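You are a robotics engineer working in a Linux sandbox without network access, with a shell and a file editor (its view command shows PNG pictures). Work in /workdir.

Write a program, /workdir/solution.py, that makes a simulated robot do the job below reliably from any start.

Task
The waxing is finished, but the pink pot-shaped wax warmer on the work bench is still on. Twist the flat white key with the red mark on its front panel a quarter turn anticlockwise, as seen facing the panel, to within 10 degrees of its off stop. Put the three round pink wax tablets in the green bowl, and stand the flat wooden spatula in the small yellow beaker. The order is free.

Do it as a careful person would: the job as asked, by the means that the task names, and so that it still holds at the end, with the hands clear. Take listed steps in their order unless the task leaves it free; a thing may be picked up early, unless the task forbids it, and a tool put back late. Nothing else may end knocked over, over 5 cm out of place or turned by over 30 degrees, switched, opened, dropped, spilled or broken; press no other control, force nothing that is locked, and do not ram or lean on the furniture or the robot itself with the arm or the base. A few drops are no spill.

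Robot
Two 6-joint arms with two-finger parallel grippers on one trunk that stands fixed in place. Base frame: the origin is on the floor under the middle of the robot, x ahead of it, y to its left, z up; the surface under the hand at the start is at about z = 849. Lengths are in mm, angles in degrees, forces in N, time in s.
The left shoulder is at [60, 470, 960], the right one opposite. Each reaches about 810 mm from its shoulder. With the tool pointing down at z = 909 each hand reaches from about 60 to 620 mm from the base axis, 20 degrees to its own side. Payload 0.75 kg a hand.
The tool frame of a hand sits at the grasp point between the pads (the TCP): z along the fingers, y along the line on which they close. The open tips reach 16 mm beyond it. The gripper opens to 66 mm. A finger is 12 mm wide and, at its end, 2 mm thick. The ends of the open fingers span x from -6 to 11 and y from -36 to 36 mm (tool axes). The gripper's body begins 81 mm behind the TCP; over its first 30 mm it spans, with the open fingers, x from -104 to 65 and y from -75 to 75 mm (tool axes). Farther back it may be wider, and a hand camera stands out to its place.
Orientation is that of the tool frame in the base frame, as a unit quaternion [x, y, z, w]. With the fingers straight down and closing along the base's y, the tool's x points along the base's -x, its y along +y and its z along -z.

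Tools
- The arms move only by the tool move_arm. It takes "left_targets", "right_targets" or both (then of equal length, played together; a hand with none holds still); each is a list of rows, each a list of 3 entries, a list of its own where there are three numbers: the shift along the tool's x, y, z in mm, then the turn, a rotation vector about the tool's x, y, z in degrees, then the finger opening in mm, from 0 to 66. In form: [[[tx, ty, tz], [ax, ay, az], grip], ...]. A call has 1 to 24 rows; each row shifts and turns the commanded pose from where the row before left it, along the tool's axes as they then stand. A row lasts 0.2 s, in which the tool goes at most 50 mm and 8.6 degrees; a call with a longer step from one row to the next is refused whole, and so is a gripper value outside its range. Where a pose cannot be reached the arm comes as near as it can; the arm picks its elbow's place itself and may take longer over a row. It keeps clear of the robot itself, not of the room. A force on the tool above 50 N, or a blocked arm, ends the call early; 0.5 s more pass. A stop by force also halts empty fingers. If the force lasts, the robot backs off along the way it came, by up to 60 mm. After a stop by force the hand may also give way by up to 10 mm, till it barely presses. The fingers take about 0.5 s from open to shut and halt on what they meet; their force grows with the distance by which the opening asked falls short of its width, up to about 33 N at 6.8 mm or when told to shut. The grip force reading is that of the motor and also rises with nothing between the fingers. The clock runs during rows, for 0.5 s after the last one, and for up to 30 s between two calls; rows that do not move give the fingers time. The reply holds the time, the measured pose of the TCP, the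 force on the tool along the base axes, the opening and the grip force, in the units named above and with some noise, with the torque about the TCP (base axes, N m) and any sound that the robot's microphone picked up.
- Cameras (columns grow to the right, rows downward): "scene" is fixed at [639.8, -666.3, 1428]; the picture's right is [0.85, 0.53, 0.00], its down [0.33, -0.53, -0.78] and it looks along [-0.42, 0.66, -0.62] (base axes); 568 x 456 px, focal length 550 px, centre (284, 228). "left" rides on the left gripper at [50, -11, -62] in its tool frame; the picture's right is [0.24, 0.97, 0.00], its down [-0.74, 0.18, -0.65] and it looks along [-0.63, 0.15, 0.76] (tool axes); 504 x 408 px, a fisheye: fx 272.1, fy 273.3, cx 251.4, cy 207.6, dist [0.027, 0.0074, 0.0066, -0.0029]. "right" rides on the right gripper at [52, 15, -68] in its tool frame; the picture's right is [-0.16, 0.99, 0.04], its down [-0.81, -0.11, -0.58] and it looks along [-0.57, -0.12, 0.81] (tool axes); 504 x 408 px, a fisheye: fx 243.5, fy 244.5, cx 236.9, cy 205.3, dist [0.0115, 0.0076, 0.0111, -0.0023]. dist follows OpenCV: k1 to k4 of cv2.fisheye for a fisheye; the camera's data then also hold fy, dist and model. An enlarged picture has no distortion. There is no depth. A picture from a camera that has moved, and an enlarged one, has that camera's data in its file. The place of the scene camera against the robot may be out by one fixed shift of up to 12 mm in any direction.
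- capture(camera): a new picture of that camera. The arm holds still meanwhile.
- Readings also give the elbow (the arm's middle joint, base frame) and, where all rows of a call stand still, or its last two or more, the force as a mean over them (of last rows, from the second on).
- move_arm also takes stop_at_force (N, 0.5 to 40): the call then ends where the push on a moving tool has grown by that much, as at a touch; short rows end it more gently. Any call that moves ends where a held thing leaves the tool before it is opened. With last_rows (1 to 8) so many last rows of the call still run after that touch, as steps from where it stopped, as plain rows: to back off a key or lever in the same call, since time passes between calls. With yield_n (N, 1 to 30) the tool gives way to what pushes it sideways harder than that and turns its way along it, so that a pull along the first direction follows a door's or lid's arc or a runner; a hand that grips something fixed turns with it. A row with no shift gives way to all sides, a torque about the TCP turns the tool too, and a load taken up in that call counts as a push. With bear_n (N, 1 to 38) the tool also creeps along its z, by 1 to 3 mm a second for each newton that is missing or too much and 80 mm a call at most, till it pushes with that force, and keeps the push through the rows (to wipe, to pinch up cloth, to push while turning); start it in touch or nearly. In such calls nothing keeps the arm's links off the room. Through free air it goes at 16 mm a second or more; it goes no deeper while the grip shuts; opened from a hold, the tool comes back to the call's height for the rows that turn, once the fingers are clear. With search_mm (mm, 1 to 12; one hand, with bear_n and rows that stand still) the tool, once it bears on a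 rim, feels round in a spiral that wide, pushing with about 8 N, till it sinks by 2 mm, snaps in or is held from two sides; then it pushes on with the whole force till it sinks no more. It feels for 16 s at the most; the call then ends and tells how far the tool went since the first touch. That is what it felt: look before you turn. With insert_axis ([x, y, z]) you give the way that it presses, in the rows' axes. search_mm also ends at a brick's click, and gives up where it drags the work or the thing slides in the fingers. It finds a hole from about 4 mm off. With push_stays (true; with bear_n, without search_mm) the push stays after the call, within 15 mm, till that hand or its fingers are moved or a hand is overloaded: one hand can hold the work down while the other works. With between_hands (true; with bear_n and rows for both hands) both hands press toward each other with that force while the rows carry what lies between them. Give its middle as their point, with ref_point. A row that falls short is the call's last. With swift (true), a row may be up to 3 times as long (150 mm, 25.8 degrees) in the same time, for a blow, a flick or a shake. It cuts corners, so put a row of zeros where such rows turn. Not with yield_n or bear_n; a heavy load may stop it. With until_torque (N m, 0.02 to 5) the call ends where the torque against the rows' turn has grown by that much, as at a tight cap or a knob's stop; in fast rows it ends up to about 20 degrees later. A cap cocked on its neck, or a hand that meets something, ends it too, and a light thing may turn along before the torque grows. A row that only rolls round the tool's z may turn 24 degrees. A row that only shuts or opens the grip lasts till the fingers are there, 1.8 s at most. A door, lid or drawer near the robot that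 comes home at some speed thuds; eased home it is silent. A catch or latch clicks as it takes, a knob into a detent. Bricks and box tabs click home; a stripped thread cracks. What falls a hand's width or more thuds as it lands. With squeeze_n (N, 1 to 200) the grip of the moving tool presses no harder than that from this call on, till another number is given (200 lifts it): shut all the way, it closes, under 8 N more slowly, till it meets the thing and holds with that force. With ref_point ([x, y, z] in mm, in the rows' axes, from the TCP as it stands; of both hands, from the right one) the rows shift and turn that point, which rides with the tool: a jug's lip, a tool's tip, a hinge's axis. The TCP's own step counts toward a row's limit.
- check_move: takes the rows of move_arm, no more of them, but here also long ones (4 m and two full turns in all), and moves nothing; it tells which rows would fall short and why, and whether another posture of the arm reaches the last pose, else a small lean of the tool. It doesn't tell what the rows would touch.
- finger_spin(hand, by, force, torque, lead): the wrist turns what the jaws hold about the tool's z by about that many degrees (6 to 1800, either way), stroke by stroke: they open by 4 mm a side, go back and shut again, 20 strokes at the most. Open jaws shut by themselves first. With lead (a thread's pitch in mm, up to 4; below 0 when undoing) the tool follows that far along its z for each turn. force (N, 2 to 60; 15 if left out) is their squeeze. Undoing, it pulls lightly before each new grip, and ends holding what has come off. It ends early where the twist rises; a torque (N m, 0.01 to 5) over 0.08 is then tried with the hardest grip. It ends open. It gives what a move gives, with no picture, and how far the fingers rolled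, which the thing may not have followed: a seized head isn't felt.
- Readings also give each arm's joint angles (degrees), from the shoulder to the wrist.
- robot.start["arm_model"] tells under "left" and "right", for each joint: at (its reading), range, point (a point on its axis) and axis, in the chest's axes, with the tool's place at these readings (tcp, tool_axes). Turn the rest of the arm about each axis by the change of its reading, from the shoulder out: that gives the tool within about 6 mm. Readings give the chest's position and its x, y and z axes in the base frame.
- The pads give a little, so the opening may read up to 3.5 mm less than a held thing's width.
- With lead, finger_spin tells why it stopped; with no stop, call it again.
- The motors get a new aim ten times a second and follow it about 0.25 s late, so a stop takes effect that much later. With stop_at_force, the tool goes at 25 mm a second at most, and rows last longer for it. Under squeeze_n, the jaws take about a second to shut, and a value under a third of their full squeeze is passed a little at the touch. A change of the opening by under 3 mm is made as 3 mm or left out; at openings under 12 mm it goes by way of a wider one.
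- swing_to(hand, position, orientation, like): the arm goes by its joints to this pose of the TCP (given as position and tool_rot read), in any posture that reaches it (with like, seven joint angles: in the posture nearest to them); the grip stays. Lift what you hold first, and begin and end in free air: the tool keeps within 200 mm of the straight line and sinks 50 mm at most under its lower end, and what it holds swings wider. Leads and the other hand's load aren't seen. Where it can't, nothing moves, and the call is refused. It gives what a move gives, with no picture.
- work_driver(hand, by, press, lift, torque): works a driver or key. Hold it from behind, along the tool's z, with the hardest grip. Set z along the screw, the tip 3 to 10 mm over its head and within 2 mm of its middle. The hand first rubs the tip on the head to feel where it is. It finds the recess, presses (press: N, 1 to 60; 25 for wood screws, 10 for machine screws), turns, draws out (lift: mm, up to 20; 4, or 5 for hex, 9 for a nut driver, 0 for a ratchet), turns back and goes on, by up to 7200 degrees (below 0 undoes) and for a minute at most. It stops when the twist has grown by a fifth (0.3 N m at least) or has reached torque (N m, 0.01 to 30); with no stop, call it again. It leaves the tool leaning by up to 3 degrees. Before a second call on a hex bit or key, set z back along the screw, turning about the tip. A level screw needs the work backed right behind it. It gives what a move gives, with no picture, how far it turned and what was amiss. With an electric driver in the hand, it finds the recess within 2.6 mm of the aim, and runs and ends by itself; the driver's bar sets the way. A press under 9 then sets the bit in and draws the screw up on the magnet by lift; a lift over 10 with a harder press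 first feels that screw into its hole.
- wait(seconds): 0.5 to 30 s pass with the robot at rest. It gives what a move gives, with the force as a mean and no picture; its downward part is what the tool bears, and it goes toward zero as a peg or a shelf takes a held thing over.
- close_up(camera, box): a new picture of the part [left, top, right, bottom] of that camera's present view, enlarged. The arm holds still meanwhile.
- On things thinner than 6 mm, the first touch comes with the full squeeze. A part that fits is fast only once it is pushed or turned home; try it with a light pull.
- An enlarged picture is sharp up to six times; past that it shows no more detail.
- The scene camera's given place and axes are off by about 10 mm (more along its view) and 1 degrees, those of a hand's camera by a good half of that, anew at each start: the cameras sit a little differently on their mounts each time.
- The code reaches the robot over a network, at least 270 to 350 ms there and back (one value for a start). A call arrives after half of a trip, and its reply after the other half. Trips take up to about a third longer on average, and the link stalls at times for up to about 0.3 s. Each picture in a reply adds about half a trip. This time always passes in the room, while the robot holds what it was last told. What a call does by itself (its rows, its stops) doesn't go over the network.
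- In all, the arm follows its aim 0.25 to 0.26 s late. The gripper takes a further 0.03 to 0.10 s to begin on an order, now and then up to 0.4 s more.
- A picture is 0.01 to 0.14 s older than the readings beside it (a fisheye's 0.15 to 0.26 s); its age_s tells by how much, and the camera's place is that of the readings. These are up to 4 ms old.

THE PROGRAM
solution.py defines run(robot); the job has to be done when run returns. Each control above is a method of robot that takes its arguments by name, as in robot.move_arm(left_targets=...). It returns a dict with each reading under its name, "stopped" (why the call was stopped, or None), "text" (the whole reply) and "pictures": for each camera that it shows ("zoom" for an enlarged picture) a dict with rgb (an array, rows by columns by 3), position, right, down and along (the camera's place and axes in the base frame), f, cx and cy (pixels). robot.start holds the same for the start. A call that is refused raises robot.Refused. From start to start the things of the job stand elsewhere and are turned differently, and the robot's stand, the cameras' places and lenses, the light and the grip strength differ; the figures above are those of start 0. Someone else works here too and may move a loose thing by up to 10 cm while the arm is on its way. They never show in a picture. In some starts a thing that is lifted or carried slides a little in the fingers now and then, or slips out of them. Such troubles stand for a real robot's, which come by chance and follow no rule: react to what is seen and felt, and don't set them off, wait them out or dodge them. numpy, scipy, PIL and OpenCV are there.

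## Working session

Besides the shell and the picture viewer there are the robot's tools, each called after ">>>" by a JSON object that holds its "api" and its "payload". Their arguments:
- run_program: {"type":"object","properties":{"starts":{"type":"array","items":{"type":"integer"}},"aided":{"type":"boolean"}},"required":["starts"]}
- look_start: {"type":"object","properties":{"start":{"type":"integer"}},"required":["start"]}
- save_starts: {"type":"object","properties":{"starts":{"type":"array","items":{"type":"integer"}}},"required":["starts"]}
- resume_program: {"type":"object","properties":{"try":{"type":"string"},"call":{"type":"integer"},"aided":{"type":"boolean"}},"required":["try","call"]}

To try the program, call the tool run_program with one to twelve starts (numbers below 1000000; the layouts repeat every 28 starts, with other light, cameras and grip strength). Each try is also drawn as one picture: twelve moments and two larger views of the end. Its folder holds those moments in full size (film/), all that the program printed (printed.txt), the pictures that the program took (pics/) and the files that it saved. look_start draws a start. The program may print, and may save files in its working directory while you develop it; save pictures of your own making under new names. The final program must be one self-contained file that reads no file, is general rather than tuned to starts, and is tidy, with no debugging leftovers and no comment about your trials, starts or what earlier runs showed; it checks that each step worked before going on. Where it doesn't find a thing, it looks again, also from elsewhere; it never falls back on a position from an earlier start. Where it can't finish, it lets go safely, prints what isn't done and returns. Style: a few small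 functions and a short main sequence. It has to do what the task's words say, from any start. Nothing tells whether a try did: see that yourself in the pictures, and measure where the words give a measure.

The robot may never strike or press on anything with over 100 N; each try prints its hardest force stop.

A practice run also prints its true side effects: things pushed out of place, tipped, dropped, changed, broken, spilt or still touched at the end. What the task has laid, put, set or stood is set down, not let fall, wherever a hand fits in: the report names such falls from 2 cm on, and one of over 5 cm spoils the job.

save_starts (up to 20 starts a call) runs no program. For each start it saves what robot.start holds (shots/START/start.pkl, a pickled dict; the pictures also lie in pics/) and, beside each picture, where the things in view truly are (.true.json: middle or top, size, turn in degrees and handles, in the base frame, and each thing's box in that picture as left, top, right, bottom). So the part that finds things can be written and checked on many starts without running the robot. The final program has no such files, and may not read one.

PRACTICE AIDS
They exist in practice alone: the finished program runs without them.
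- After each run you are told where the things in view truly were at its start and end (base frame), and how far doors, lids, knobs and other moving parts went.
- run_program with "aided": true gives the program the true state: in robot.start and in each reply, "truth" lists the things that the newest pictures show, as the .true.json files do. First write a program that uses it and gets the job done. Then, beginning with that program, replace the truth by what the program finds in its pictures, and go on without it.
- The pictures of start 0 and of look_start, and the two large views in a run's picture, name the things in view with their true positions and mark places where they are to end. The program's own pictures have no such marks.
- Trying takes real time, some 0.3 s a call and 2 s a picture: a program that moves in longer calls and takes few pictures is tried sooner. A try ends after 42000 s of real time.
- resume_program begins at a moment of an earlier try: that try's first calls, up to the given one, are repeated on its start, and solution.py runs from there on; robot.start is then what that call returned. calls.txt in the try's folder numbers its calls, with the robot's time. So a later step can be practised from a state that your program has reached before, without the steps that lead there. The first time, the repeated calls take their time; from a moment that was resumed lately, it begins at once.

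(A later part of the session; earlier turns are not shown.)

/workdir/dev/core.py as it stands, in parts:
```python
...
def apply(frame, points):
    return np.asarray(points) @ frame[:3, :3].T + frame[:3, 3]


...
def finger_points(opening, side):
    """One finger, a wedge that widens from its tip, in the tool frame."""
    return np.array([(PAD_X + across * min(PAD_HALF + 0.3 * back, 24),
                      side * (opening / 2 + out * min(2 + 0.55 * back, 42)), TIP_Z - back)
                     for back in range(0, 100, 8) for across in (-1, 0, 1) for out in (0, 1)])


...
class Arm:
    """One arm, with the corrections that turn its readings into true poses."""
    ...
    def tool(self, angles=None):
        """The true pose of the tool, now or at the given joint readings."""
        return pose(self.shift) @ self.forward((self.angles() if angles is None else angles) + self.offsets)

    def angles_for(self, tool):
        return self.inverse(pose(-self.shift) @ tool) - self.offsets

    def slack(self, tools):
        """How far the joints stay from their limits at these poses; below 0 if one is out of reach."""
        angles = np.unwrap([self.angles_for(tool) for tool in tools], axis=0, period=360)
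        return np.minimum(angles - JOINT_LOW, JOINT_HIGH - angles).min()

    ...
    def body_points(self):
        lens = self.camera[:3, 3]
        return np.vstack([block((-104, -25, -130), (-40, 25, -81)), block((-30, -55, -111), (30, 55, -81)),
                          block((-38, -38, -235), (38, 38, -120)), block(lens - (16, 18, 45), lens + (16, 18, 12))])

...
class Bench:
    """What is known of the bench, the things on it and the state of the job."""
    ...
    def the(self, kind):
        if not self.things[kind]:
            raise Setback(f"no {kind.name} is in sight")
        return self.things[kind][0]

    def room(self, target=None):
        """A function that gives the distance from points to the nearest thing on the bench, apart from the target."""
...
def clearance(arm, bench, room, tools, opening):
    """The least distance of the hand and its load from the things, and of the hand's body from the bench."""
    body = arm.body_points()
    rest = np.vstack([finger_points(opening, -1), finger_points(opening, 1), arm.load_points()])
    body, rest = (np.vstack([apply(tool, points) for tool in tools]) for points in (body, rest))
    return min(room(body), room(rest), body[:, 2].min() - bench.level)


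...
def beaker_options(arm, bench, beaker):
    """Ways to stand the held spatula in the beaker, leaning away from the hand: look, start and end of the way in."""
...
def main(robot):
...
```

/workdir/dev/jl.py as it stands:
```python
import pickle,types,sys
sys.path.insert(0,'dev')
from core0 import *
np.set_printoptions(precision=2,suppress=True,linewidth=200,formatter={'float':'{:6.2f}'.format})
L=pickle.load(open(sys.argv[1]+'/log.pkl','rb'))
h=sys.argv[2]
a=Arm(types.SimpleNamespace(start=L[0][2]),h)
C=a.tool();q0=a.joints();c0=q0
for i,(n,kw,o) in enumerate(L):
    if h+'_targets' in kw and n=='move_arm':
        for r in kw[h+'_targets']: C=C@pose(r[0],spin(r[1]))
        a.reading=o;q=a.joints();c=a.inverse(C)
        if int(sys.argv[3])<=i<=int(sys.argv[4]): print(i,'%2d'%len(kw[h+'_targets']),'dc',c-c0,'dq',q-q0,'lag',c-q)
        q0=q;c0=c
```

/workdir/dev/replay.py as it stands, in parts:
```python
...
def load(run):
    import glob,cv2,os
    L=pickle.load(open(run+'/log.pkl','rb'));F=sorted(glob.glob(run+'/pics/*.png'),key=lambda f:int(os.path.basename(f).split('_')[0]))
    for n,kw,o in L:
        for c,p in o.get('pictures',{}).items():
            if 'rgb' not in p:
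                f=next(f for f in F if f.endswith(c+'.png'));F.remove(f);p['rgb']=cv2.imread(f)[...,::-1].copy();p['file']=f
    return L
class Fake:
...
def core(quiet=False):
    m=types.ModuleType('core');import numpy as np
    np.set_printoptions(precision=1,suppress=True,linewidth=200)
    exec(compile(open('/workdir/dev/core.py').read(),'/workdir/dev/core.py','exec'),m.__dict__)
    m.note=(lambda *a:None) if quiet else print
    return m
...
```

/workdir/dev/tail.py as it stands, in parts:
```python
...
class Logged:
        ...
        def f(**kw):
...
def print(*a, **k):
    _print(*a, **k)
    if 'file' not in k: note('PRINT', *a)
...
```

View /workdir/view/k.png

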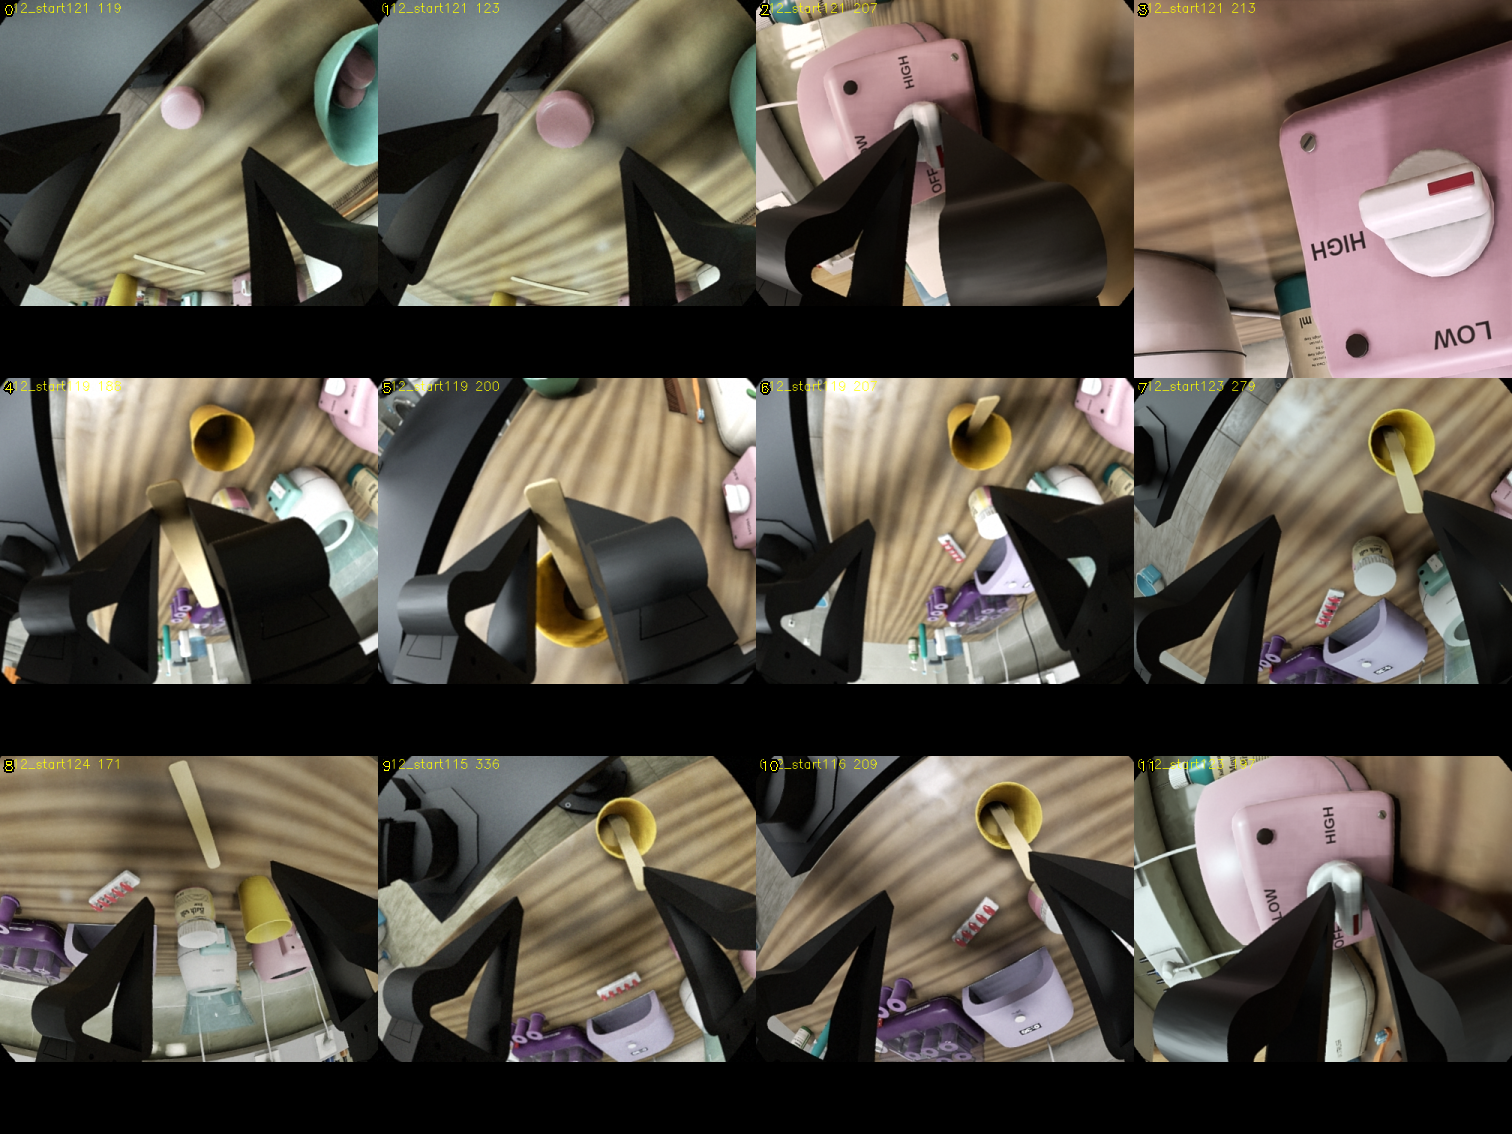

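```bash
cd /workdir && python3 dev/jl.py runs/012_start121 right 204 211; python3 - <<'EOF'
import pickle
L=pickle.load(open('runs/012_start121/log.pkl','rb'))
for i in range(204,213): o=L[i][2];print(i,L[i][0],o.get('right_position'),o.get('right_width'),o.get('right_force'))
EOF
cat > dev/t11.py <<'EOF'
# replay up to a call and hand over arms and bench
import sys;sys.path.insert(0,'/workdir/dev')
from replay import *
import numpy as np
def upto(run,call):
    m=core(True);f=Fake('/workdir/runs/'+run);L=f.L;f.L=f.L[:call+1];B=[];I=m.Bench.__init__
    def init(s): I(s);B.append(s)
    m.Bench.__init__=init;P=[];F=m.Arm.follow
    def fo(s,path,**k): P.append((f.i+1,s,np.array(path),s.grip));F(s,path,**k)
    m.Arm.follow=fo
    try: m.main(f)
    except End as e: print(e)
    return m,f.arms,B[0],P,L
EOF
python3 - <<'EOF'
import sys;sys.path.insert(0,'dev')
from t11 import *
m,arms,b,P,L=upto('012_start123',206)
bk=b.the(m.BEAKER)[:3,3]
for c,a,path,g in P:
    if c>180:
        pts=np.vstack([a.body_points(),m.finger_points(g,1),m.finger_points(g,-1)]);D=[]
        for q in path:
            p=m.apply(a.tool(q),pts)-bk;d=np.hypot(np.maximum(np.hypot(p[:,0],p[:,1])-35,0),np.maximum(p[:,2]-85,0));D.append((d.min(),pts[d.argmin()]))
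        print(c,np.array([d[0] for d in D]).round()[::max(1,len(D)//8)],min(D,key=lambda d:d[0])[1])
m,arms,b,P,L=upto('012_start124',183)
a=arms[1];room=b.room(b.the(m.BEAKER))
for cost,_,T in sorted(m.beaker_options(a,b,b.the(m.BEAKER)),key=lambda o:-a.slack(o[2]))[:8]:
    print('%.0f'%cost,[('%.0f/%.0f'%(a.slack([t]),m.clearance(a,b,room,[t],27))) for t in T],a.angles_for(T[0]).round(),a.angles_for(T[1]).round())
import cv2;cv2.imwrite('view/a.png',cv2.resize(cv2.applyColorMap(b.heights,cv2.COLORMAP_TURBO),None,fx=3,fy=3,interpolation=0))
EOF
```

```text
204  2 dc [ -0.29   1.18  -1.72   0.12  -0.28  -0.53] dq [ -0.22   0.84  -1.08  -0.11  -0.41  -0.31] lag [ -0.28   0.47  -0.31  -0.46  -0.53   0.39]
205  4 dc [  0.00   0.00   0.00   0.00   0.00   0.00] dq [ -0.08   0.40  -0.91   0.29  -0.02  -0.46] lag [ -0.20   0.07   0.60  -0.76  -0.52   0.85]
206 22 dc [  0.00   0.00  -0.00   0.00   0.00 -99.86] dq [ -0.45   0.07  -0.06  -0.22   0.10 -98.78] lag [  0.24   0.01   0.66  -0.53  -0.62  -0.23]
208  3 dc [  0.00  -0.00   0.00  -0.00   0.00   0.00] dq [  0.04   0.07  -0.18   0.30   0.13  -0.21] lag [  0.21  -0.07   0.85  -0.83  -0.75  -0.02]
209  6 dc [  4.01  -0.22   0.54  -0.10  -0.12   0.27] dq [  4.23  -0.11   1.04  -0.62  -0.69   0.09] lag [ -0.02  -0.18   0.34  -0.31  -0.18   0.16]
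210 24 dc [  1.09  -5.76  -3.01   2.47   7.79  93.33] dq [  1.09  -3.89  -2.43   2.40   7.51  93.08] lag [ -0.01  -2.05  -0.24  -0.25   0.10   0.40]
211  2 dc [  0.03  -0.09  -0.07   0.06   0.19   2.23] dq [ -0.03   0.01  -0.29   0.26   0.30   1.97] lag [  0.04  -2.14  -0.02  -0.45  -0.02   0.66]
204 move_arm [532.7, 37.0, 900.5] 24.0 [-17.3, -28.3, 3.0]
205 move_arm [533.9, 38.1, 901.1] 8.7 [-2.7, -3.0, 3.2]
206 move_arm [538.2, 34.0, 901.3] 13.2 [-16.0, -29.3, 2.0]
207 capture None None None
208 move_arm [537.6, 34.3, 900.8] 21.9 [1.5, 3.2, 1.1]
209 move_arm [498.9, 68.2, 897.0] 21.9 [1.1, 3.3, 2.1]
210 move_arm [487.2, 58.6, 948.7] 66.0 [14.7, 28.6, -3.4]
211 move_arm [487.2, 58.0, 949.6] 66.0 [-2.0, -5.0, -8.1]
212 move_arm [487.2, 58.0, 949.6] 66.0 [1.0, 1.4, -6.4]
Setback: the wax tablet is not where it was seen
diverged at 207: move_arm
181 [249. 254. 290. 347. 411. 467. 507. 528. 531.] [-17.4 -61.4 -32. ]
182 [325. 315. 273. 212. 168. 137. 142. 102.  42.] [ 26.5 -74.6 -56. ]
184 [47. 37. 30.] [ 26.5 -75.  -64. ]
185 [30. 30.] [ 26.5 -74.6 -56. ]
187 [30. 18.  0.  0.] [ 26.5 -75.  -64. ]
188 [0. 0.] [ 26.5 -74.6 -56. ]
190 [10. 13. 20. 23.] [ 15. -55. -81.]
191 [21. 22. 23.] [ 30. -55. -96.]
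192 [22. 23. 24.] [  30.  -55. -111.]
193 [25. 25. 25.] [  30.  -55. -111.]
194 [25. 26. 27.] [  30.  -55. -111.]
195 [27. 27. 27. 27. 27.] [  30.  -55. -111.]
196 [27. 25. 25. 27. 28. 29. 26. 25. 26. 24. 23. 24.] [  64.8   23.3 -102.9]
198 [24. 24. 24. 24.] [  64.8   23.3 -102.9]
199 [25. 26. 27. 30. 33. 36. 40.] [  64.8   23.3 -102.9]
200 [39. 39. 40. 42. 41. 42. 49. 52. 40. 33. 30. 30.] [ 26.5 -75.  -64. ]
202 [29. 29.] [ 26.5 -75.  -64. ]
204 [29. 17.  0.  0.] [ 26.5 -75.  -72. ]
205 [0. 0.] [ 26.5 -74.6 -56. ]
207 [ 0. 47. 55. 42. 42. 24. 27. 54. 63. 71.] [ 26.5 -74.6 -56. ]
Setback: there is no way to get the hand there
diverged at 184: move_arm
28 ['-5/-0', '-5/55', '-5/27'] [ 24.  57.  11.  15. 109. -74.] [ 46.  63.  11. -62. 121. -85.]
34 ['-5/-0', '-5/38', '-5/21'] [ 24.  57.  11.  15. 109. -74.] [ 43.  62.  11. -55. 120. -84.]
26 ['-5/12', '-5/54', '10/29'] [ 25.  57.  11.  16. 111. -88.] [ 47.  62.  11. -62. 110. -93.]
33 ['-5/12', '-5/37', '10/23'] [ 25.  57.  11.  16. 111. -88.] [ 44.  61.  11. -54. 109. -93.]
24 ['-5/29', '15/53', '27/26'] [  27.   58.   11.   15.  113. -101.] [ 48.  51.  31. -58.  94. -92.]
32 ['-5/29', '10/39', '27/20'] [  27.   58.   11.   15.  113. -101.] [ 45.  52.  26. -51.  94. -96.]
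23 ['-5/29', '35/54', '35/27'] [  29.   58.   11.   14.  115. -114.] [ 47.  40.  51. -58.  76. -92.]
30 ['-5/29', '28/40', '35/23'] [  29.   58.   11.   14.  115. -114.] [ 44.  42.  44. -49.  77. -99.]
```

```bash
cd /workdir/dev && wc -l core.py && sed -n 1,330p core.py
```

```text
964 core.py
"""Put the wax tablets in the bowl, switch the wax warmer off and stand the spatula in the beaker.

Lengths are in mm and angles in degrees. A pose is a 4 x 4 matrix, in the base frame unless said otherwise.
The pose of a thing lies at the middle of its underside.
"""
from collections import namedtuple
from contextlib import suppress
from itertools import combinations, product

import cv2
import numpy as np
from numpy.linalg import inv, norm
from scipy.ndimage import distance_transform_edt, map_coordinates
from scipy.optimize import least_squares
from scipy.spatial.transform import Rotation


class Setback(Exception):
    """A step did not have the result that it should have had."""


class OutOfReach(Setback):
    """No pose for a step is both within reach and clear of the things."""


# ---------------------------------------------------------------- geometry

def turn(axes, angles):
    return Rotation.from_euler(axes, angles, degrees=True).as_matrix()


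def spin(vector):
    return Rotation.from_rotvec(vector, degrees=True).as_matrix()


def spin_of(frame):
    return Rotation.from_matrix(frame[:3, :3]).as_rotvec(degrees=True)


def pose(position, rotation=np.eye(3)):
    frame = np.eye(4)
    frame[:3, :3], frame[:3, 3] = rotation, position
    return frame


def raised(frame, height):
    return pose([0, 0, height]) @ frame


def apply(frame, points):
    return np.asarray(points) @ frame[:3, :3].T + frame[:3, 3]


def apart(first, second):
    return norm(first[:2, 3] - second[:2, 3])


def unit(vectors):
    return vectors / norm(vectors, axis=-1, keepdims=True)


def grid(xs, ys, z):
    return np.stack(np.broadcast_arrays(xs[:, None], ys, z), axis=-1).astype(float)


def block(low, high):
    """Points that fill a box."""
    return np.array(list(product(*[np.linspace(a, b, int((b - a) / 16) + 2) for a, b in zip(low, high)])))


def outline(radius, length=0):
    """Points and outward normals round a disc, or round a bar with that much straight length between round ends."""
    angles = np.radians(np.arange(0, 360, 30 if length else 10) + 15)
    edge = [((radius * c + np.sign(c) * length / 2, radius * s, 0), (c, s, 0))
            for c, s in zip(np.cos(angles), np.sin(angles))]
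    edge += [((x, side * radius, 0), (0, side, 0))
             for x in np.linspace(-0.45, 0.45, length // 10) * length for side in (-1, 1)]
    return tuple(edge)


# ---------------------------------------------------------------- the things and the hands

# A kind is known by its edge: at these levels its colour shows a margin inside the edge, but not a margin outside.
Kind = namedtuple("Kind", "name colour height width radius levels edge margin yaws")
PANEL_EDGE = tuple([((0, y, 0), (-1, 0, 0)) for y in range(-35, 36, 7)]
                   + [((x, 43 * side, 0), (0, side, 0)) for x in (8, 12, 16) for side in (-1, 1)])
TABLET = Kind("wax tablet", "pink", 13, 39, 20, (3, 12), outline(19.3), 4, (0,))
BOWL = Kind("bowl", "green", 56, 115, 58, (55,), outline(57), 4, (0,))
BEAKER = Kind("beaker", "yellow", 85, 70, 35, (85,), outline(34.5), 4, (0,))
SPATULA = Kind("spatula", "pale", 3, 18, 75, (2,), outline(9, 132), 2.5, tuple(range(0, 180, 3)))
WARMER = Kind("wax warmer", "rose", 80, 88, 50, (8, 68), PANEL_EDGE, 4, tuple(range(-24, 25, 3)))
LOOSE = (TABLET, BOWL, BEAKER, SPATULA)
TABLETS = 3
BOWL_FLOOR, BEAKER_FLOOR = 7, 4
KEY_FACE = (-22, 0, 44)         # middle of the key's front, from the foot of the panel
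KEY_PLAY = 11                   # the wrist rolls this much farther than the key turns
MARK_OFFSET = 7                 # from the key's axis to the middle of its red mark
KEY_PIVOT = (7, 0, -1.5)        # the hand rolls about this point, a little low so as not to lift the warmer
RETRIES = 7

OPEN = 66
PAD_X, PAD_HALF, TIP_Z = 2.5, 5.5, 16
JOINT_LOW = np.array([-120, -70, 16, -165, 12, -170])
JOINT_HIGH = np.array([120, 79, 155, 165, 118, 165])
XS, YS, CELL = np.arange(150, 800, 5), np.arange(-560, 561, 5), 5
BENCH_AREA = (170, -520), (730, 520)
# Viewpoints of the left hand, mirrored for the right: x, y, z, yaw, lean ahead, lean inward.
PARK = (270, 430, 1120, 0, 0, 0)
HIGH_VIEWS = [(250, 330, 1100, 0, 0, 0), (400, 300, 1080, -40, 0, 10), (390, 140, 1070, 10, 5, 5),
              (220, 80, 1080, -25, -5, 0)]
LOW_VIEWS = [(330, 30, 1040, -10, 25, 20), (430, 190, 1040, -25, 28, -10), (260, 200, 1030, 30, 10, -15),
             (330, 230, 1110, -20, 20, 25)]


def finger_points(opening, side):
    """One finger, a wedge that widens from its tip, in the tool frame."""
    return np.array([(PAD_X + across * min(PAD_HALF + 0.3 * back, 24),
                      side * (opening / 2 + out * min(2 + 0.55 * back, 42)), TIP_Z - back)
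                     for back in range(0, 100, 8) for across in (-1, 0, 1) for out in (0, 1)])


def solid_points(kind):
    rim = np.array(kind.edge)[:, 0]
    return np.vstack([rim, rim + [0, 0, kind.height]])


def camera_pose(picture):
    axes = np.column_stack([picture["right"], picture["down"], picture["along"]])
    return pose(picture["position"], Rotation.from_matrix(axes).as_matrix())


class Arm:
    """One arm, with the corrections that turn its readings into true poses."""

    def __init__(self, robot, name):
        self.robot, self.name, self.reading = robot, name, robot.start
        model = robot.start["arm_model"][name]
        joints = np.array(model["point"])[[1, 3, 5]]
        self.links = norm(np.diff(np.vstack([joints, model["tcp"]]), axis=0), axis=1)
        self.shoulder = joints[0] + robot.start["chest position"]
        self.offsets, self.shift = np.zeros(6), np.zeros(3)
        self.bracket = self.camera = inv(self.tool()) @ camera_pose(robot.start["pictures"][name])
        self.grip, self.pull = OPEN, 0
        self.load, self.held, self.origin = None, None, None

    def forward(self, angles):
        upper, fore = turn("ZY", angles[:2]), turn("ZY", [angles[0], angles[1] + angles[2]])
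        hand = fore @ turn("ZYZ", angles[3:])
        return pose(self.shoulder + self.links @ [upper[:, 2], fore[:, 2], hand[:, 2]], hand)

    def inverse(self, tool):
        upper, fore, hand = self.links
        wrist = tool[:3, 3] - hand * tool[:3, 2] - self.shoulder
        elbow = np.arccos(np.clip((wrist @ wrist - upper ** 2 - fore ** 2) / (2 * upper * fore), -1, 0.98))
        lift = np.arccos(wrist[2] / norm(wrist)) - np.arctan2(fore * np.sin(elbow), upper + fore * np.cos(elbow))
        yaw = np.arctan2(wrist[1], wrist[0])
        rest = turn("ZY", np.degrees([yaw, lift + elbow])).T @ tool[:3, :3]
        return np.degrees([yaw, lift, elbow, np.arctan2(rest[1, 2], rest[0, 2]),
                           np.arctan2(norm(rest[:2, 2]), rest[2, 2]), np.arctan2(rest[2, 1], -rest[2, 0])])

    def read(self, what):
        return self.reading[f"{self.name}_{what}"]

    def angles(self):
        return self.inverse(pose(self.read("position"), Rotation.from_quat(self.read("tool_rot")).as_matrix()))

    def tool(self, angles=None):
        """The true pose of the tool, now or at the given joint readings."""
        return pose(self.shift) @ self.forward((self.angles() if angles is None else angles) + self.offsets)

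    def angles_for(self, tool):
        return self.inverse(pose(-self.shift) @ tool) - self.offsets

    def slack(self, tools):
        """How far the joints stay from their limits at these poses; below 0 if one is out of reach."""
        angles = np.unwrap([self.angles_for(tool) for tool in tools], axis=0, period=360)
        return np.minimum(angles - JOINT_LOW, JOINT_HIGH - angles).min()

    def bearing(self, place):
        return np.degrees(np.arctan2(*(place[:2, 3] - self.shoulder[:2])[::-1]))

    def viewpoint(self, x, y, z, yaw, ahead, inward):
        side = np.sign(self.shoulder[1])
        return pose([x, y * side, z], turn("ZXY", [yaw * side, -inward * side, 180 - ahead]))

    def body_points(self):
        lens = self.camera[:3, 3]
        return np.vstack([block((-104, -25, -130), (-40, 25, -81)), block((-30, -55, -111), (30, 55, -81)),
                          block((-38, -38, -235), (38, 38, -120)), block(lens - (16, 18, 45), lens + (16, 18, 12))])

    def load_points(self):
        return apply(self.held, solid_points(self.load)) if self.load else np.empty((0, 3))

    def nearest(self, tool):
        return np.clip(self.angles_for(tool), JOINT_LOW - 4, JOINT_HIGH + 2)

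    def line(self, start, goal, step):
        """Joint angles along a straight way."""
        shift, twist = goal[:3, 3] - start[:3, 3], spin_of(inv(start) @ goal)
        count = int(max(norm(shift) / step, norm(twist) / min(step, 6))) + 2
        return [self.nearest(pose(start[:3, 3] + part * shift, start[:3, :3] @ spin(part * twist)))
                for part in np.linspace(0, 1, count)]

    def arc(self, start, goal):
        """Joint angles along the way on which all joints move together, easing in and out."""
        first, last = self.nearest(start), self.nearest(goal)
        tenths = self.rows(np.linspace(first, last, 11))
        size = max(abs(last - first).max() / 140, *[max(norm(shift) / 44, norm(twist) / 7.6) for shift, twist, _ in tenths])
        time = np.linspace(0, 1, int(15 * size) + 3)[:, None]
        return list(first + (last - first) * time ** 2 * (3 - 2 * time))

    def with_lead(self, path):
        """The path as it has to be commanded: the shoulder sticks until the command leads it by its friction."""
        aims, lead = [path[0]], np.zeros(6)
        for before, after in zip(path, path[1:]):
            pull = np.clip(self.pull + (after[1] - before[1]) / 0.25, -1, 1)
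            lead[1] += (pull - self.pull) * (0.5 + 0.55 * np.sin(np.radians(before[1])))
            aims += [before + lead] * int(abs(pull - self.pull) > 0.2) + [after + lead]
            self.pull = pull
        return aims

    def rows(self, path):
        tools = [self.forward(angles) for angles in path]
        steps = [inv(before) @ after for before, after in zip(tools, tools[1:])]
        return [[step[:3, 3].tolist(), spin_of(step).tolist(), self.grip] for step in steps]

    def follow(self, path, **options):
        """Move along the joint angles, watching for a lost load and for stops."""
        rows = self.rows(self.with_lead(path))
        for first in range(0, len(rows), 24):
            self.reading = self.robot.move_arm(**{f"{self.name}_targets": rows[first:first + 24]}, **options)
            if self.load and self.read("width") < 1:
                kind, self.load = self.load, None
                raise Setback(f"the {kind.name} has slipped out of the {self.name} hand")
            if self.reading["stopped"]:
                raise Setback(f"the {self.name} arm was stopped: {self.reading['stopped']}")

    def glide(self, goal, step=12):
        self.follow(self.line(self.tool(), goal, step))

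    def swing(self, goal):
        self.follow(self.arc(self.tool(), goal))

    def set_grip(self, opening, rows=3, **options):
        self.grip = float(np.clip(opening, 0, OPEN))
        self.follow([self.angles()] * (rows + 1), **options)
        return self.read("width")

    def look(self):
        self.set_grip(self.grip, rows=1)
        return View(self, self.robot.capture(camera=self.name)["pictures"][self.name])

    def look_closely(self, point, half):
        """An enlarged picture of what lies within half of the point."""
        self.set_grip(self.grip, rows=1)
        lens, camera = View(self, self.robot.start["pictures"][self.name]), self.tool() @ self.camera
        size = min(lens.focal[0] * half / norm(point - camera[:3, 3]), 150)
        middle = np.clip(lens.project(point, camera), size, np.array(lens.rgb.shape[1::-1]) - size)
        box = [int(value) for value in (*(middle - size), *(middle + size))]
        return View(self, self.robot.close_up(camera=self.name, box=box)["pictures"]["zoom"])


# ---------------------------------------------------------------- pictures

class View:
    """A picture from a hand's camera."""

    def __init__(self, arm, picture):
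        self.arm, self.rgb, self.colours, self.plain = arm, picture["rgb"], {}, None
        self.centre = np.array([picture["cx"], picture["cy"]]) - 0.5
        self.focal = np.array([picture["f"], picture.get("fy", picture["f"])])
        self.fisheye = np.r_[picture["dist"][::-1], 1] if picture.get("model") == "fisheye" else None
        self.angles = arm.inverse(camera_pose(picture) @ inv(arm.bracket))
        self.own_parts = [finger_points(arm.read("width"), side) for side in (-1, 1)] + [arm.load_points()]

    def pose(self):
        return self.arm.tool(self.angles) @ self.arm.camera

    def rays(self, pixels):
        """Unit directions of pixels in the camera's frame."""
        flat = (np.asarray(pixels) - self.centre) / self.focal
        radius = norm(flat, axis=-1, keepdims=True) + 1e-9
        angle = np.arctan(radius)
        for _ in range(0 if self.fisheye is None else 8):
            angle = radius / np.polyval(self.fisheye, angle ** 2)
        return np.concatenate([flat / radius * np.sin(angle), np.cos(angle)], axis=-1)

    def project(self, points, camera=None):
        local = apply(inv(self.pose() if camera is None else camera), points).astype(np.float32)
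        radius = np.hypot(local[..., :1], local[..., 1:2]) + 1e-6
        angle = np.minimum(np.arctan2(radius, local[..., 2:]), 1.5)
        out = np.tan(angle) if self.fisheye is None else angle * np.polyval(self.fisheye, angle ** 2)
        return (self.centre + self.focal * local[..., :2] * (out / radius)).astype(np.float32)

    def sample(self, image, points, camera=None):
        return cv2.remap(image, self.project(points, camera), None, cv2.INTER_LINEAR, borderMode=cv2.BORDER_REPLICATE)

    def hidden(self):
        """The pixels that show the hand, its load or nothing."""
        rows, columns = self.rgb.shape[:2]
        mask = cv2.morphologyEx(np.uint8(self.rgb.max(axis=2) < 20), cv2.MORPH_OPEN, np.ones((5, 5)))
        for part in filter(len, self.own_parts):
            cv2.fillConvexPoly(mask, cv2.convexHull(self.project(part, self.arm.camera).astype(np.int32)), 1)
        cv2.rectangle(mask, (0, 0), (columns - 1, rows - 1), 1)
        return cv2.dilate(mask, np.ones((7, 7))) > 0

    def bench_pixels(self, level, step):
        """Which pixels, taken at that step, look at the front strip of the bench."""
        camera = self.pose()
        rays = self.rays(np.mgrid[:self.rgb.shape[1]:step, :self.rgb.shape[0]:step].T) @ camera[:3, :3].T
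        x, y, _ = (camera[:3, 3] + rays * (level - camera[2, 3]) / np.minimum(rays[..., 2:], -1e-3)).transpose(2, 0, 1)
        return (280 < x) & (x < 530) & (abs(y) < YS[-1])

    def sort_colours(self, level, plain=None):
        """Rate each pixel for the colours of the job, against the plain tone of the bench at that level."""
        red, green, blue = np.log(cv2.GaussianBlur(self.rgb.astype(np.float32), (0, 0), 0.7) + 8).transpose(2, 0, 1)
        tone = np.dstack([red - green, blue - green, green])
        tone[self.hidden()] = np.nan
        self.plain = np.nanmedian(tone[::4, ::4][self.bench_pixels(level, 4)], axis=0) if plain is None else plain
        red, blue, light = (tone - self.plain).transpose(2, 0, 1)
        pink, yellow = blue + 1.2 * red, -blue - red
        odd = np.maximum(abs(pink + 0.04) - 0.1, 0) + np.maximum(abs(red + 0.04) - 0.16, 0)
        wood = np.uint8((abs(blue + 0.02) < 0.14) & (abs(pink) < 0.08) & (light < 0.38))
        self.colours = {"pink": np.clip((pink - 0.06) / 0.14, 0, 1), "green": np.clip((-red - 0.12) / 0.16, 0, 1),
                        "yellow": np.clip((yellow - 0.1) / 0.2, 0, 1) * (red > -0.2),
                        "pale": np.maximum((light - 3 * odd) / 0.2, -0.3),
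                        "rose": np.clip(np.minimum((red + 0.07) / 0.08, (pink - 0.1) / 0.14), 0, 1) * (blue < 0.55),
                        "wood": cv2.morphologyEx(wood, cv2.MORPH_OPEN, np.ones((7, 7))) + 0 * light}
        return self
```

```bash
cd /workdir/dev && sed -n 330,680p core.py
```

```text
def overlay(views, colour, points):
    """The mean rating of points over the views, nearer views counting more; NaN where none shows them."""
    total, weights = 0, 0
    for view in views:
        value = view.sample(view.colours[colour], points)
        weight = np.isfinite(value) / np.square(points - view.pose()[:3, 3]).sum(axis=-1)
        total, weights = total + weight * np.nan_to_num(value), weights + weight
    return (total / np.where(weights > 0, weights, np.nan)).astype(np.float32)


# ---------------------------------------------------------------- calibration

def features(view):
    grey = cv2.cvtColor(view.rgb, cv2.COLOR_RGB2GRAY)
    dark = cv2.morphologyEx(np.uint8(grey < 45), cv2.MORPH_OPEN, np.ones((9, 9)))
    finder = cv2.SIFT_create(1500, contrastThreshold=0.012, enable_precise_upscale=True)
    spots, looks = finder.detectAndCompute(grey, 1 - cv2.dilate(dark, np.ones((15, 15))))
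    return view.rays([spot.pt for spot in spots]), np.sqrt(looks / looks.sum(axis=1, keepdims=True))


def common_features(views):
    """For each spot that two views share: the numbers of both views and its ray in each."""
    shared = []
    for (i, (rays_i, looks_i)), (j, (rays_j, looks_j)) in combinations(enumerate(map(features, views)), 2):
        pairs = np.array([(best.queryIdx, best.trainIdx) for best, second in cv2.BFMatcher().knnMatch(looks_i, looks_j, k=2)
                          if best.distance < 0.75 * second.distance])
        if len(pairs) >= 15:
            a, b = rays_i[pairs[:, 0]], rays_j[pairs[:, 1]]
            _, agree = cv2.findEssentialMat(a[:, :2] / a[:, 2:], b[:, :2] / b[:, 2:], np.eye(3), cv2.RANSAC, 0.999, 0.007)
            good = (agree.ravel() > 0) & (norm(a - b, axis=1) > 0.01)
            shared += [(i, j, *rays) for rays in zip(a[good], b[good]) if good.sum() >= 12]
    if len(shared) < 100:
        raise Setback("the pictures share too few features to calibrate the arms")
    return [np.array(column) for column in zip(*shared)]


def fingertip_rays(arm, views):
    """Where the camera sees the near corners of the open fingertips, which are dark in all its pictures."""
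    own = [view for view in views if view.arm is arm]
    points = grid(np.arange(-25, 30, 0.25), np.arange(-55, 55, 0.25), TIP_Z)
    light = np.percentile([view.rgb.max(axis=2) for view in own], 70, axis=0).astype(np.float32)
    light = cv2.GaussianBlur(own[0].sample(light, points, arm.bracket), (0, 0), 1)
    dark = points[light < 0.6 * np.percentile(light, 1) + 0.4 * np.median(light)]
    fingers = dark[dark[:, 1] < 0], dark[dark[:, 1] > 0]
    tips = [finger[finger[:, 0] > finger[:, 0].max() - 0.8].mean(axis=0) for finger in fingers]
    return unit(apply(inv(arm.bracket), tips))


def calibrate(arms, views):
    """Fit each arm's joint offsets, foot and camera mount so that all pictures agree."""
    first, second, rays_a, rays_b = common_features(views)
    seen_tips = [fingertip_rays(arm, views) for arm in arms]
    tips = [(PAD_X + PAD_HALF, side * (OPEN / 2 + 1), TIP_Z) for side in (-1, 1)]
    spread = np.repeat([1, 4, 2, 4, 0.5], 3)
    focal = views[0].focal[0]

    def misfit(guess, tolerance):
        errors = [guess]
        for arm, values, seen in zip(arms, guess.reshape(len(arms), -1) * spread, seen_tips):
            arm.offsets, arm.shift = values[:6], values[6:9]
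            arm.camera = arm.bracket @ pose(values[9:12], spin(values[12:]))
            errors.append(focal * (unit(apply(inv(arm.camera), tips)) - seen).ravel())
        cameras = np.array([view.pose() for view in views])
        a = np.einsum("nij,nj->ni", cameras[first, :3, :3], rays_a)
        b = np.einsum("nij,nj->ni", cameras[second, :3, :3], rays_b)
        base = cameras[first, :3, 3] - cameras[second, :3, 3]
        across_a, across_b = np.cross(base, a), np.cross(base, b)
        miss = focal * (across_a * b).sum(axis=1) / np.sqrt((across_a ** 2 + across_b ** 2).sum(axis=1))
        return np.concatenate(errors + [1.5 * tolerance * np.sign(miss) * np.sqrt(np.log1p((miss / tolerance) ** 2))])

    fit = np.zeros(len(arms) * len(spread))
    for pixels in (10, 0.8):
        fit = least_squares(misfit, fit, args=(pixels,), ftol=1e-5).x
    misfit(fit, pixels)


def bench_level(views, guess):
    """The height at which the grain of the bench looks the same in all views."""
    greys = [np.where(view.hidden(), np.nan, np.log(view.rgb[..., 1] + np.float32(8))) for view in views]

    def agreement(level):
        points = grid(np.arange(270, 530, 2.5), np.arange(-340, 340, 2.5), level)
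        maps = np.array([view.sample(grey, points) for view, grey in zip(views, greys)])
        slopes = np.nan_to_num(np.clip(np.gradient(maps, axis=(1, 2)), -0.06, 0.06))
        return (slopes.sum(axis=1) ** 2 - (slopes ** 2).sum(axis=1)).mean()

    levels = max(guess + np.arange(-30, 31, 5), key=agreement) + np.arange(-6, 7, 3)
    curve = np.polyfit(levels - guess, [agreement(level) for level in levels], 2)
    return np.clip(guess - curve[1] / (2 * curve[0]), levels[0], levels[-1])


# ---------------------------------------------------------------- what stands where

def outline_fit(kind, plan, spots, yaw):
    """How clearly the kind's outline shows round each spot of a plan view with 1 mm cells, from 0 to 1."""
    contrast, seen = 0, 0
    for point, normal in (np.array(kind.edge) @ turn("z", yaw).T)[..., 1::-1].astype(np.float32):
        inner, outer = (cv2.remap(plan, spots + (point + kind.margin * side * normal), None, cv2.INTER_LINEAR) for side in (-1, 1))
        step = np.clip(inner - outer, -1, 1)
        known = np.isfinite(step)
        contrast, seen = contrast + np.where(known, step, 0), seen + known
    return contrast / np.maximum(seen, 0.55 * len(kind.edge))


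def footprint(points, margin):
    """The cells of the height map that lie within a margin of the points' hull."""
    outside = np.ones((len(XS), len(YS)), np.uint8)
    cv2.fillConvexPoly(outside, cv2.convexHull(np.int32(((points[:, 1::-1] - (YS[0], XS[0])) / CELL).round())), 0)
    return distance_transform_edt(outside) * CELL <= margin


class Bench:
    """What is known of the bench, the things on it and the state of the job."""

    def __init__(self):
        self.level, self.heights, self.free_spots = 849, None, []
        self.things = {kind: [] for kind in (*LOOSE, WARMER)}
        self.tried, self.stowed, self.filled, self.standing = [], 0, 0, False

    def find(self, kind, views, low, high, count=1, least=0.65):
        """Poses of the best matches for a kind between two corners of the bench; spots tried in vain rank lower."""
        corner = np.asarray(low) - kind.radius - 12
        xs, ys = (np.arange(a, b + kind.radius + 12) for a, b in zip(corner, high))
        plan = np.min([overlay(views, kind.colour, grid(xs, ys, self.level + z)) for z in kind.levels], axis=0)

        def rate(spots, yaws):
            cells = (spots[..., :2] - corner)[..., ::-1].astype(np.float32)
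            return np.array([outline_fit(kind, plan, cells, yaw) for yaw in yaws])

        spots = grid(np.arange(low[0], high[0], 2.5), np.arange(low[1], high[1], 2.5), self.level)
        scores, found = rate(spots, kind.yaws), []
        for spot in self.tried if count > 1 else []:
            scores -= 0.08 * (norm(spots - spot[:3, 3], axis=-1) < kind.radius)
        for _ in range(count):
            yaw, row, column = np.unravel_index(scores.argmax(), scores.shape)
            near = spots[row, column] + grid(np.arange(-8, 8.1, 0.5), np.arange(-8, 8.1, 0.5), 0)
            yaws = kind.yaws[yaw] + (np.arange(-4, 4.1, 0.5) if len(kind.yaws) > 1 else np.zeros(1))
            fine = rate(near, yaws)
            best = np.nonzero(fine >= fine.max() - 0.04)
            note('   find', kind.name, '%.2f' % fine.max(), near[best[1:]].mean(axis=0), '%.1f' % yaws[best[0]].mean())
            if fine.max() >= least:
                found.append(pose(near[best[1:]].mean(axis=0), turn("z", yaws[best[0]].mean())))
            scores[:, norm(spots - spots[row, column], axis=-1) < 1.5 * kind.radius] = 0
        return found

    def refind(self, kind, view, place, span):
        """Bring the pose of a known thing up to date from one view; tell whether it was seen."""
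        found = self.find(kind, [view], place[:2, 3] - span, place[:2, 3] + span)
        for seen in found:
            place[:] = seen if seen[:3, 0] @ place[:3, 0] > 0 else seen @ pose([0, 0, 0], turn("z", 180))
        return bool(found)

    def take_stock(self, views):
        """Find the things of the job anew; tablets count only outside the bowl."""
        self.things[WARMER] = self.find(WARMER, views, (350, -380), (730, 380), least=0.3) or self.things[WARMER]
        for kind in (BOWL, BEAKER):
            self.things[kind] = self.find(kind, views, *BENCH_AREA, least=0.45) or self.things[kind]
        self.things[SPATULA] = self.find(SPATULA, views, *BENCH_AREA)
        self.standing = self.standing and not self.things[SPATULA]
        tablets = [tablet for tablet in self.find(TABLET, views, *BENCH_AREA, count=TABLETS + 2, least=0.45)
                   if all(apart(tablet, bowl) > 45 for bowl in self.things[BOWL])]
        self.things[TABLET] = tablets[:TABLETS - self.stowed]

    def map_heights(self, views):
        """Work out how high the other things stand: no view shows bare bench through them."""
        blocked = [~(overlay(views, "wood", grid(XS, YS, self.level + z)) > 0.2) for z in range(5, 230, 10)]
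        heights = cv2.medianBlur(np.uint8(10 * np.cumprod(blocked, axis=0).sum(axis=0)), 3)
        for kind, place in self.loose():
            heights[footprint(apply(place, solid_points(kind)), 20)] = 0
        bare = cv2.morphologyEx(np.uint8(heights == 0), cv2.MORPH_OPEN, np.ones((15, 9)), borderValue=0)
        self.heights = cv2.dilate(heights * (bare.cumsum(axis=0) > 0), np.ones((3, 3)))
        self.free_spots = grid(XS, YS, self.level)[::4, ::4][distance_transform_edt(bare, CELL)[::4, ::4] > 45]

    def loose(self):
        return [(kind, place) for kind in LOOSE for place in self.things[kind]]

    def the(self, kind):
        if not self.things[kind]:
            raise Setback(f"no {kind.name} is in sight")
        return self.things[kind][0]

    def room(self, target=None):
        """A function that gives the distance from points to the nearest thing on the bench, apart from the target."""
        heights = self.heights
        for place in self.things[WARMER]:
            if place is target:
                heights = heights * ~footprint(apply(place, solid_points(WARMER)), 45)
        for kind, place in self.loose():
            if place is not target:
                top, margin = (150, 35) if kind is BEAKER and self.standing else (kind.height, 0)
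                heights = np.maximum(heights, top * footprint(apply(place, solid_points(kind)), margin))
        distance = distance_transform_edt(np.arange(0, 300, CELL) >= heights[..., None], sampling=CELL) - CELL / 2
        origin = np.array([XS[0], YS[0], self.level])
        return lambda points: map_coordinates(distance, ((points - origin) / CELL).T, order=1, mode="nearest").min()


# ---------------------------------------------------------------- planning and travel

def clearance(arm, bench, room, tools, opening):
    """The least distance of the hand and its load from the things, and of the hand's body from the bench."""
    body = arm.body_points()
    rest = np.vstack([finger_points(opening, -1), finger_points(opening, 1), arm.load_points()])
    body, rest = (np.vstack([apply(tool, points) for tool in tools]) for points in (body, rest))
    return min(room(body), room(rest), body[:, 2].min() - bench.level)


def headroom(arm, bench, tool):
    """How high the fingertips and the load are above the bench."""
    return apply(tool, np.vstack([[0, 0, TIP_Z], arm.load_points()]))[:, 2].min() - bench.level


def choose(options, bench, opening, target=None):
    """Of options (cost, arm, tool poses), the arm and poses of the cheapest that is in reach and keeps clear."""
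    best, least, room = None, np.inf, bench.room(target)
    for cost, arm, tools in sorted(options, key=lambda option: option[0]):
        slack = arm.slack(tools) if cost < least else -1
        cost += max(0, 20 - slack)
        if slack > 0 and cost < least:
            gap = clearance(arm, bench, room, tools, opening)
            cost += 0.25 * max(0, 22 - gap) ** 2
            if gap > 1 and cost < least:
                best, least = (arm, tools), cost
                choose.info = (round(cost), arm.name, 'slack %.0f gap %.0f' % (slack, gap), arm.angles_for(tools[-1]), tools[-1][:3, 2] * 100)  # DEV
    note('   choose', *(choose.info if best else 'X'))
    if best is None:
        raise OutOfReach("there is no way to get the hand there")
    return best


def travel(arm, bench, goal):
    """Go to a pose in free air, rising on the way as far as the things between need."""
    start, room, opening = arm.tool(), bench.room(), max(arm.grip, arm.read("width"))
    for height in np.arange(min(start[2, 3], goal[2, 3]), bench.level + 380, 15):
        over = [raised(end, max(0, height - end[2, 3])) for end in (start, goal)]
        across = arm.arc(*over)
        tools = [arm.tool(angles) for angles in across]
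        if min(clearance(arm, bench, room, tools, opening), *[headroom(arm, bench, tool) for tool in tools]) > 25:
            return arm.follow(arm.line(start, over[0], 20)[:-1] + across + arm.line(over[1], goal, 20)[1:])
    raise Setback(f"the {arm.name} arm has no clear way")


def lower(arm, goal, heights):
    """Come down to a pose in stages, each of which takes up the error that the joints' friction left."""
    E = []  # DEV
    for height in heights:
        arm.glide(raised(goal, height), step=3 + abs(height) / 3)
        E.append((arm.tool() - raised(goal, height))[:3, 3])  # DEV
    note('   lower', heights, *E, arm.read('force'))


def park(arms, bench, but=None):
    for arm in arms:
        if arm is not but and norm((arm.tool() - arm.viewpoint(*PARK))[:3, 3]) > 50:
            travel(arm, bench, arm.viewpoint(*PARK))


# ---------------------------------------------------------------- looking

def first_look(arms, bench):
    """Look over the bench from many poses, calibrate the arms by those pictures and take stock."""
    views = []
    for arm in arms:
        arm.swing(arm.viewpoint(*PARK))
    for arm in arms:
        for viewpoint in HIGH_VIEWS + LOW_VIEWS:
            arm.swing(arm.viewpoint(*viewpoint))
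            views.append(arm.look())
        arm.swing(arm.viewpoint(*PARK))
    calibrate(arms, views)
    bench.level = bench_level(views, bench.level)
    note('level', bench.level, *[np.r_[arm.offsets, arm.shift, (inv(arm.bracket) @ arm.camera)[:3, 3]] for arm in arms])
    bench.take_stock([view.sort_colours(bench.level) for view in views])
    bench.map_heights(views)


def look_round(arms, bench):
    views = []
    for arm in sorted(arms, key=lambda arm: -apart(arm.tool(), arm.viewpoint(*PARK))):
        for viewpoint in HIGH_VIEWS[::-1]:
            travel(arm, bench, arm.viewpoint(*viewpoint))
            views.append(arm.look().sort_colours(bench.level))
        park([arm], bench)
    bench.take_stock(views)


def facing(tool, point, seen_at):
    """The pose, turned like the tool, that has the point at seen_at in its own frame."""
    return pose(point, tool[:3, :3]) @ pose(-np.asarray(seen_at))


def check_place(arm, bench, kind, place, span):
    """See where a thing stands now, and where the bowl and the beaker do if they are near."""
    view = arm.look().sort_colours(bench.level)
    for other, spot in bench.loose():
        if other in (BOWL, BEAKER) and other is not kind and apart(spot, place) < 280:
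            bench.refind(other, view, spot, 110)
    if not bench.refind(kind, view, place, span):
        raise Setback(f"the {kind.name} is not where it was seen")
    return view


def check_inside(arm, bench, kind, earlier):
    """Before letting go: the wall of the container has to show round the load."""
    view = arm.look().sort_colours(bench.level, earlier.plain)
    wall = apply(bench.the(kind), 0.9 * solid_points(kind)[None, len(kind.edge):])
    colour = view.sample(view.colours[kind.colour], wall)
    note('   inside', np.sum(colour > 0.4), np.sum(colour <= 0.4))
    if np.sum(colour <= 0.4) > np.sum(colour > 0.4):
        raise Setback(f"the {arm.load.name} is not in the {kind.name}")


def filling(arm, bench, kind):
    """Look into a container: the area of its mouth that is not of its own colour, in square mm."""
    view = check_place(arm, bench, kind, bench.the(kind), 110)
    span = np.arange(-kind.radius, kind.radius + 1.0)
    cells = grid(span, span, kind.height)
    colour = view.sample(view.colours[kind.colour], apply(bench.the(kind), cells))
    area = np.sum((colour < 0.4) & (norm(cells[..., :2], axis=-1) < kind.radius - 6))
    note('   filling', kind.name, area, np.sum(np.isnan(colour) & (norm(cells[..., :2], axis=-1) < kind.radius - 6)))
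    return area


# ---------------------------------------------------------------- picking up and setting down

def grasps(arm, kind, place):
    """Ways to take a thing, as options whose poses are the one to look from and the one to grip at."""
    if kind is TABLET:
        holds = [(lean + abs(yaw) / 8, pose([0, 0, 7], turn("ZY", [arm.bearing(place) + yaw, 180 - lean])) @ pose([0, 0, 6.5]))
                 for yaw in range(-135, 136, 15) for lean in (0, 8, 16, 24)]
    else:
        holds = [(abs(lean - 12), pose(turn("z", end) @ [55, 0, PAD_HALF * np.sin(np.radians(lean))], turn("ZY", [end, 180 + lean])))
                 for end in (0, 180) for lean in (0, 6, 12, 20, 28, 36)]
        holds += [(cost + 15, hold @ pose([0, 0, 0], turn("z", 180))) for cost, hold in holds]
    tools = [(cost, place @ hold @ pose([-PAD_X, 0, -TIP_Z])) for cost, hold in holds]
    return [(cost, arm, [facing(tool, place[:3, 3], (-15, 0, 70 + kind.radius)), tool]) for cost, tool in tools]


def feel_bench(arm):
    """Go down in small steps until the fingertips rest on the bench."""
    start = arm.tool()[2, 3]
    for depth in range(6, 16, 3):
        arm.glide(raised(arm.tool(), -6 if depth == 6 else -3), 2)
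        note('   touch', depth, '%.1f' % (arm.tool()[2, 3] - start), arm.read('force'))
        if arm.tool()[2, 3] > start - depth + 4.5:
            return
    raise Setback("the fingertips do not meet the bench")


def pick_up(arm, bench, kind, place):
```

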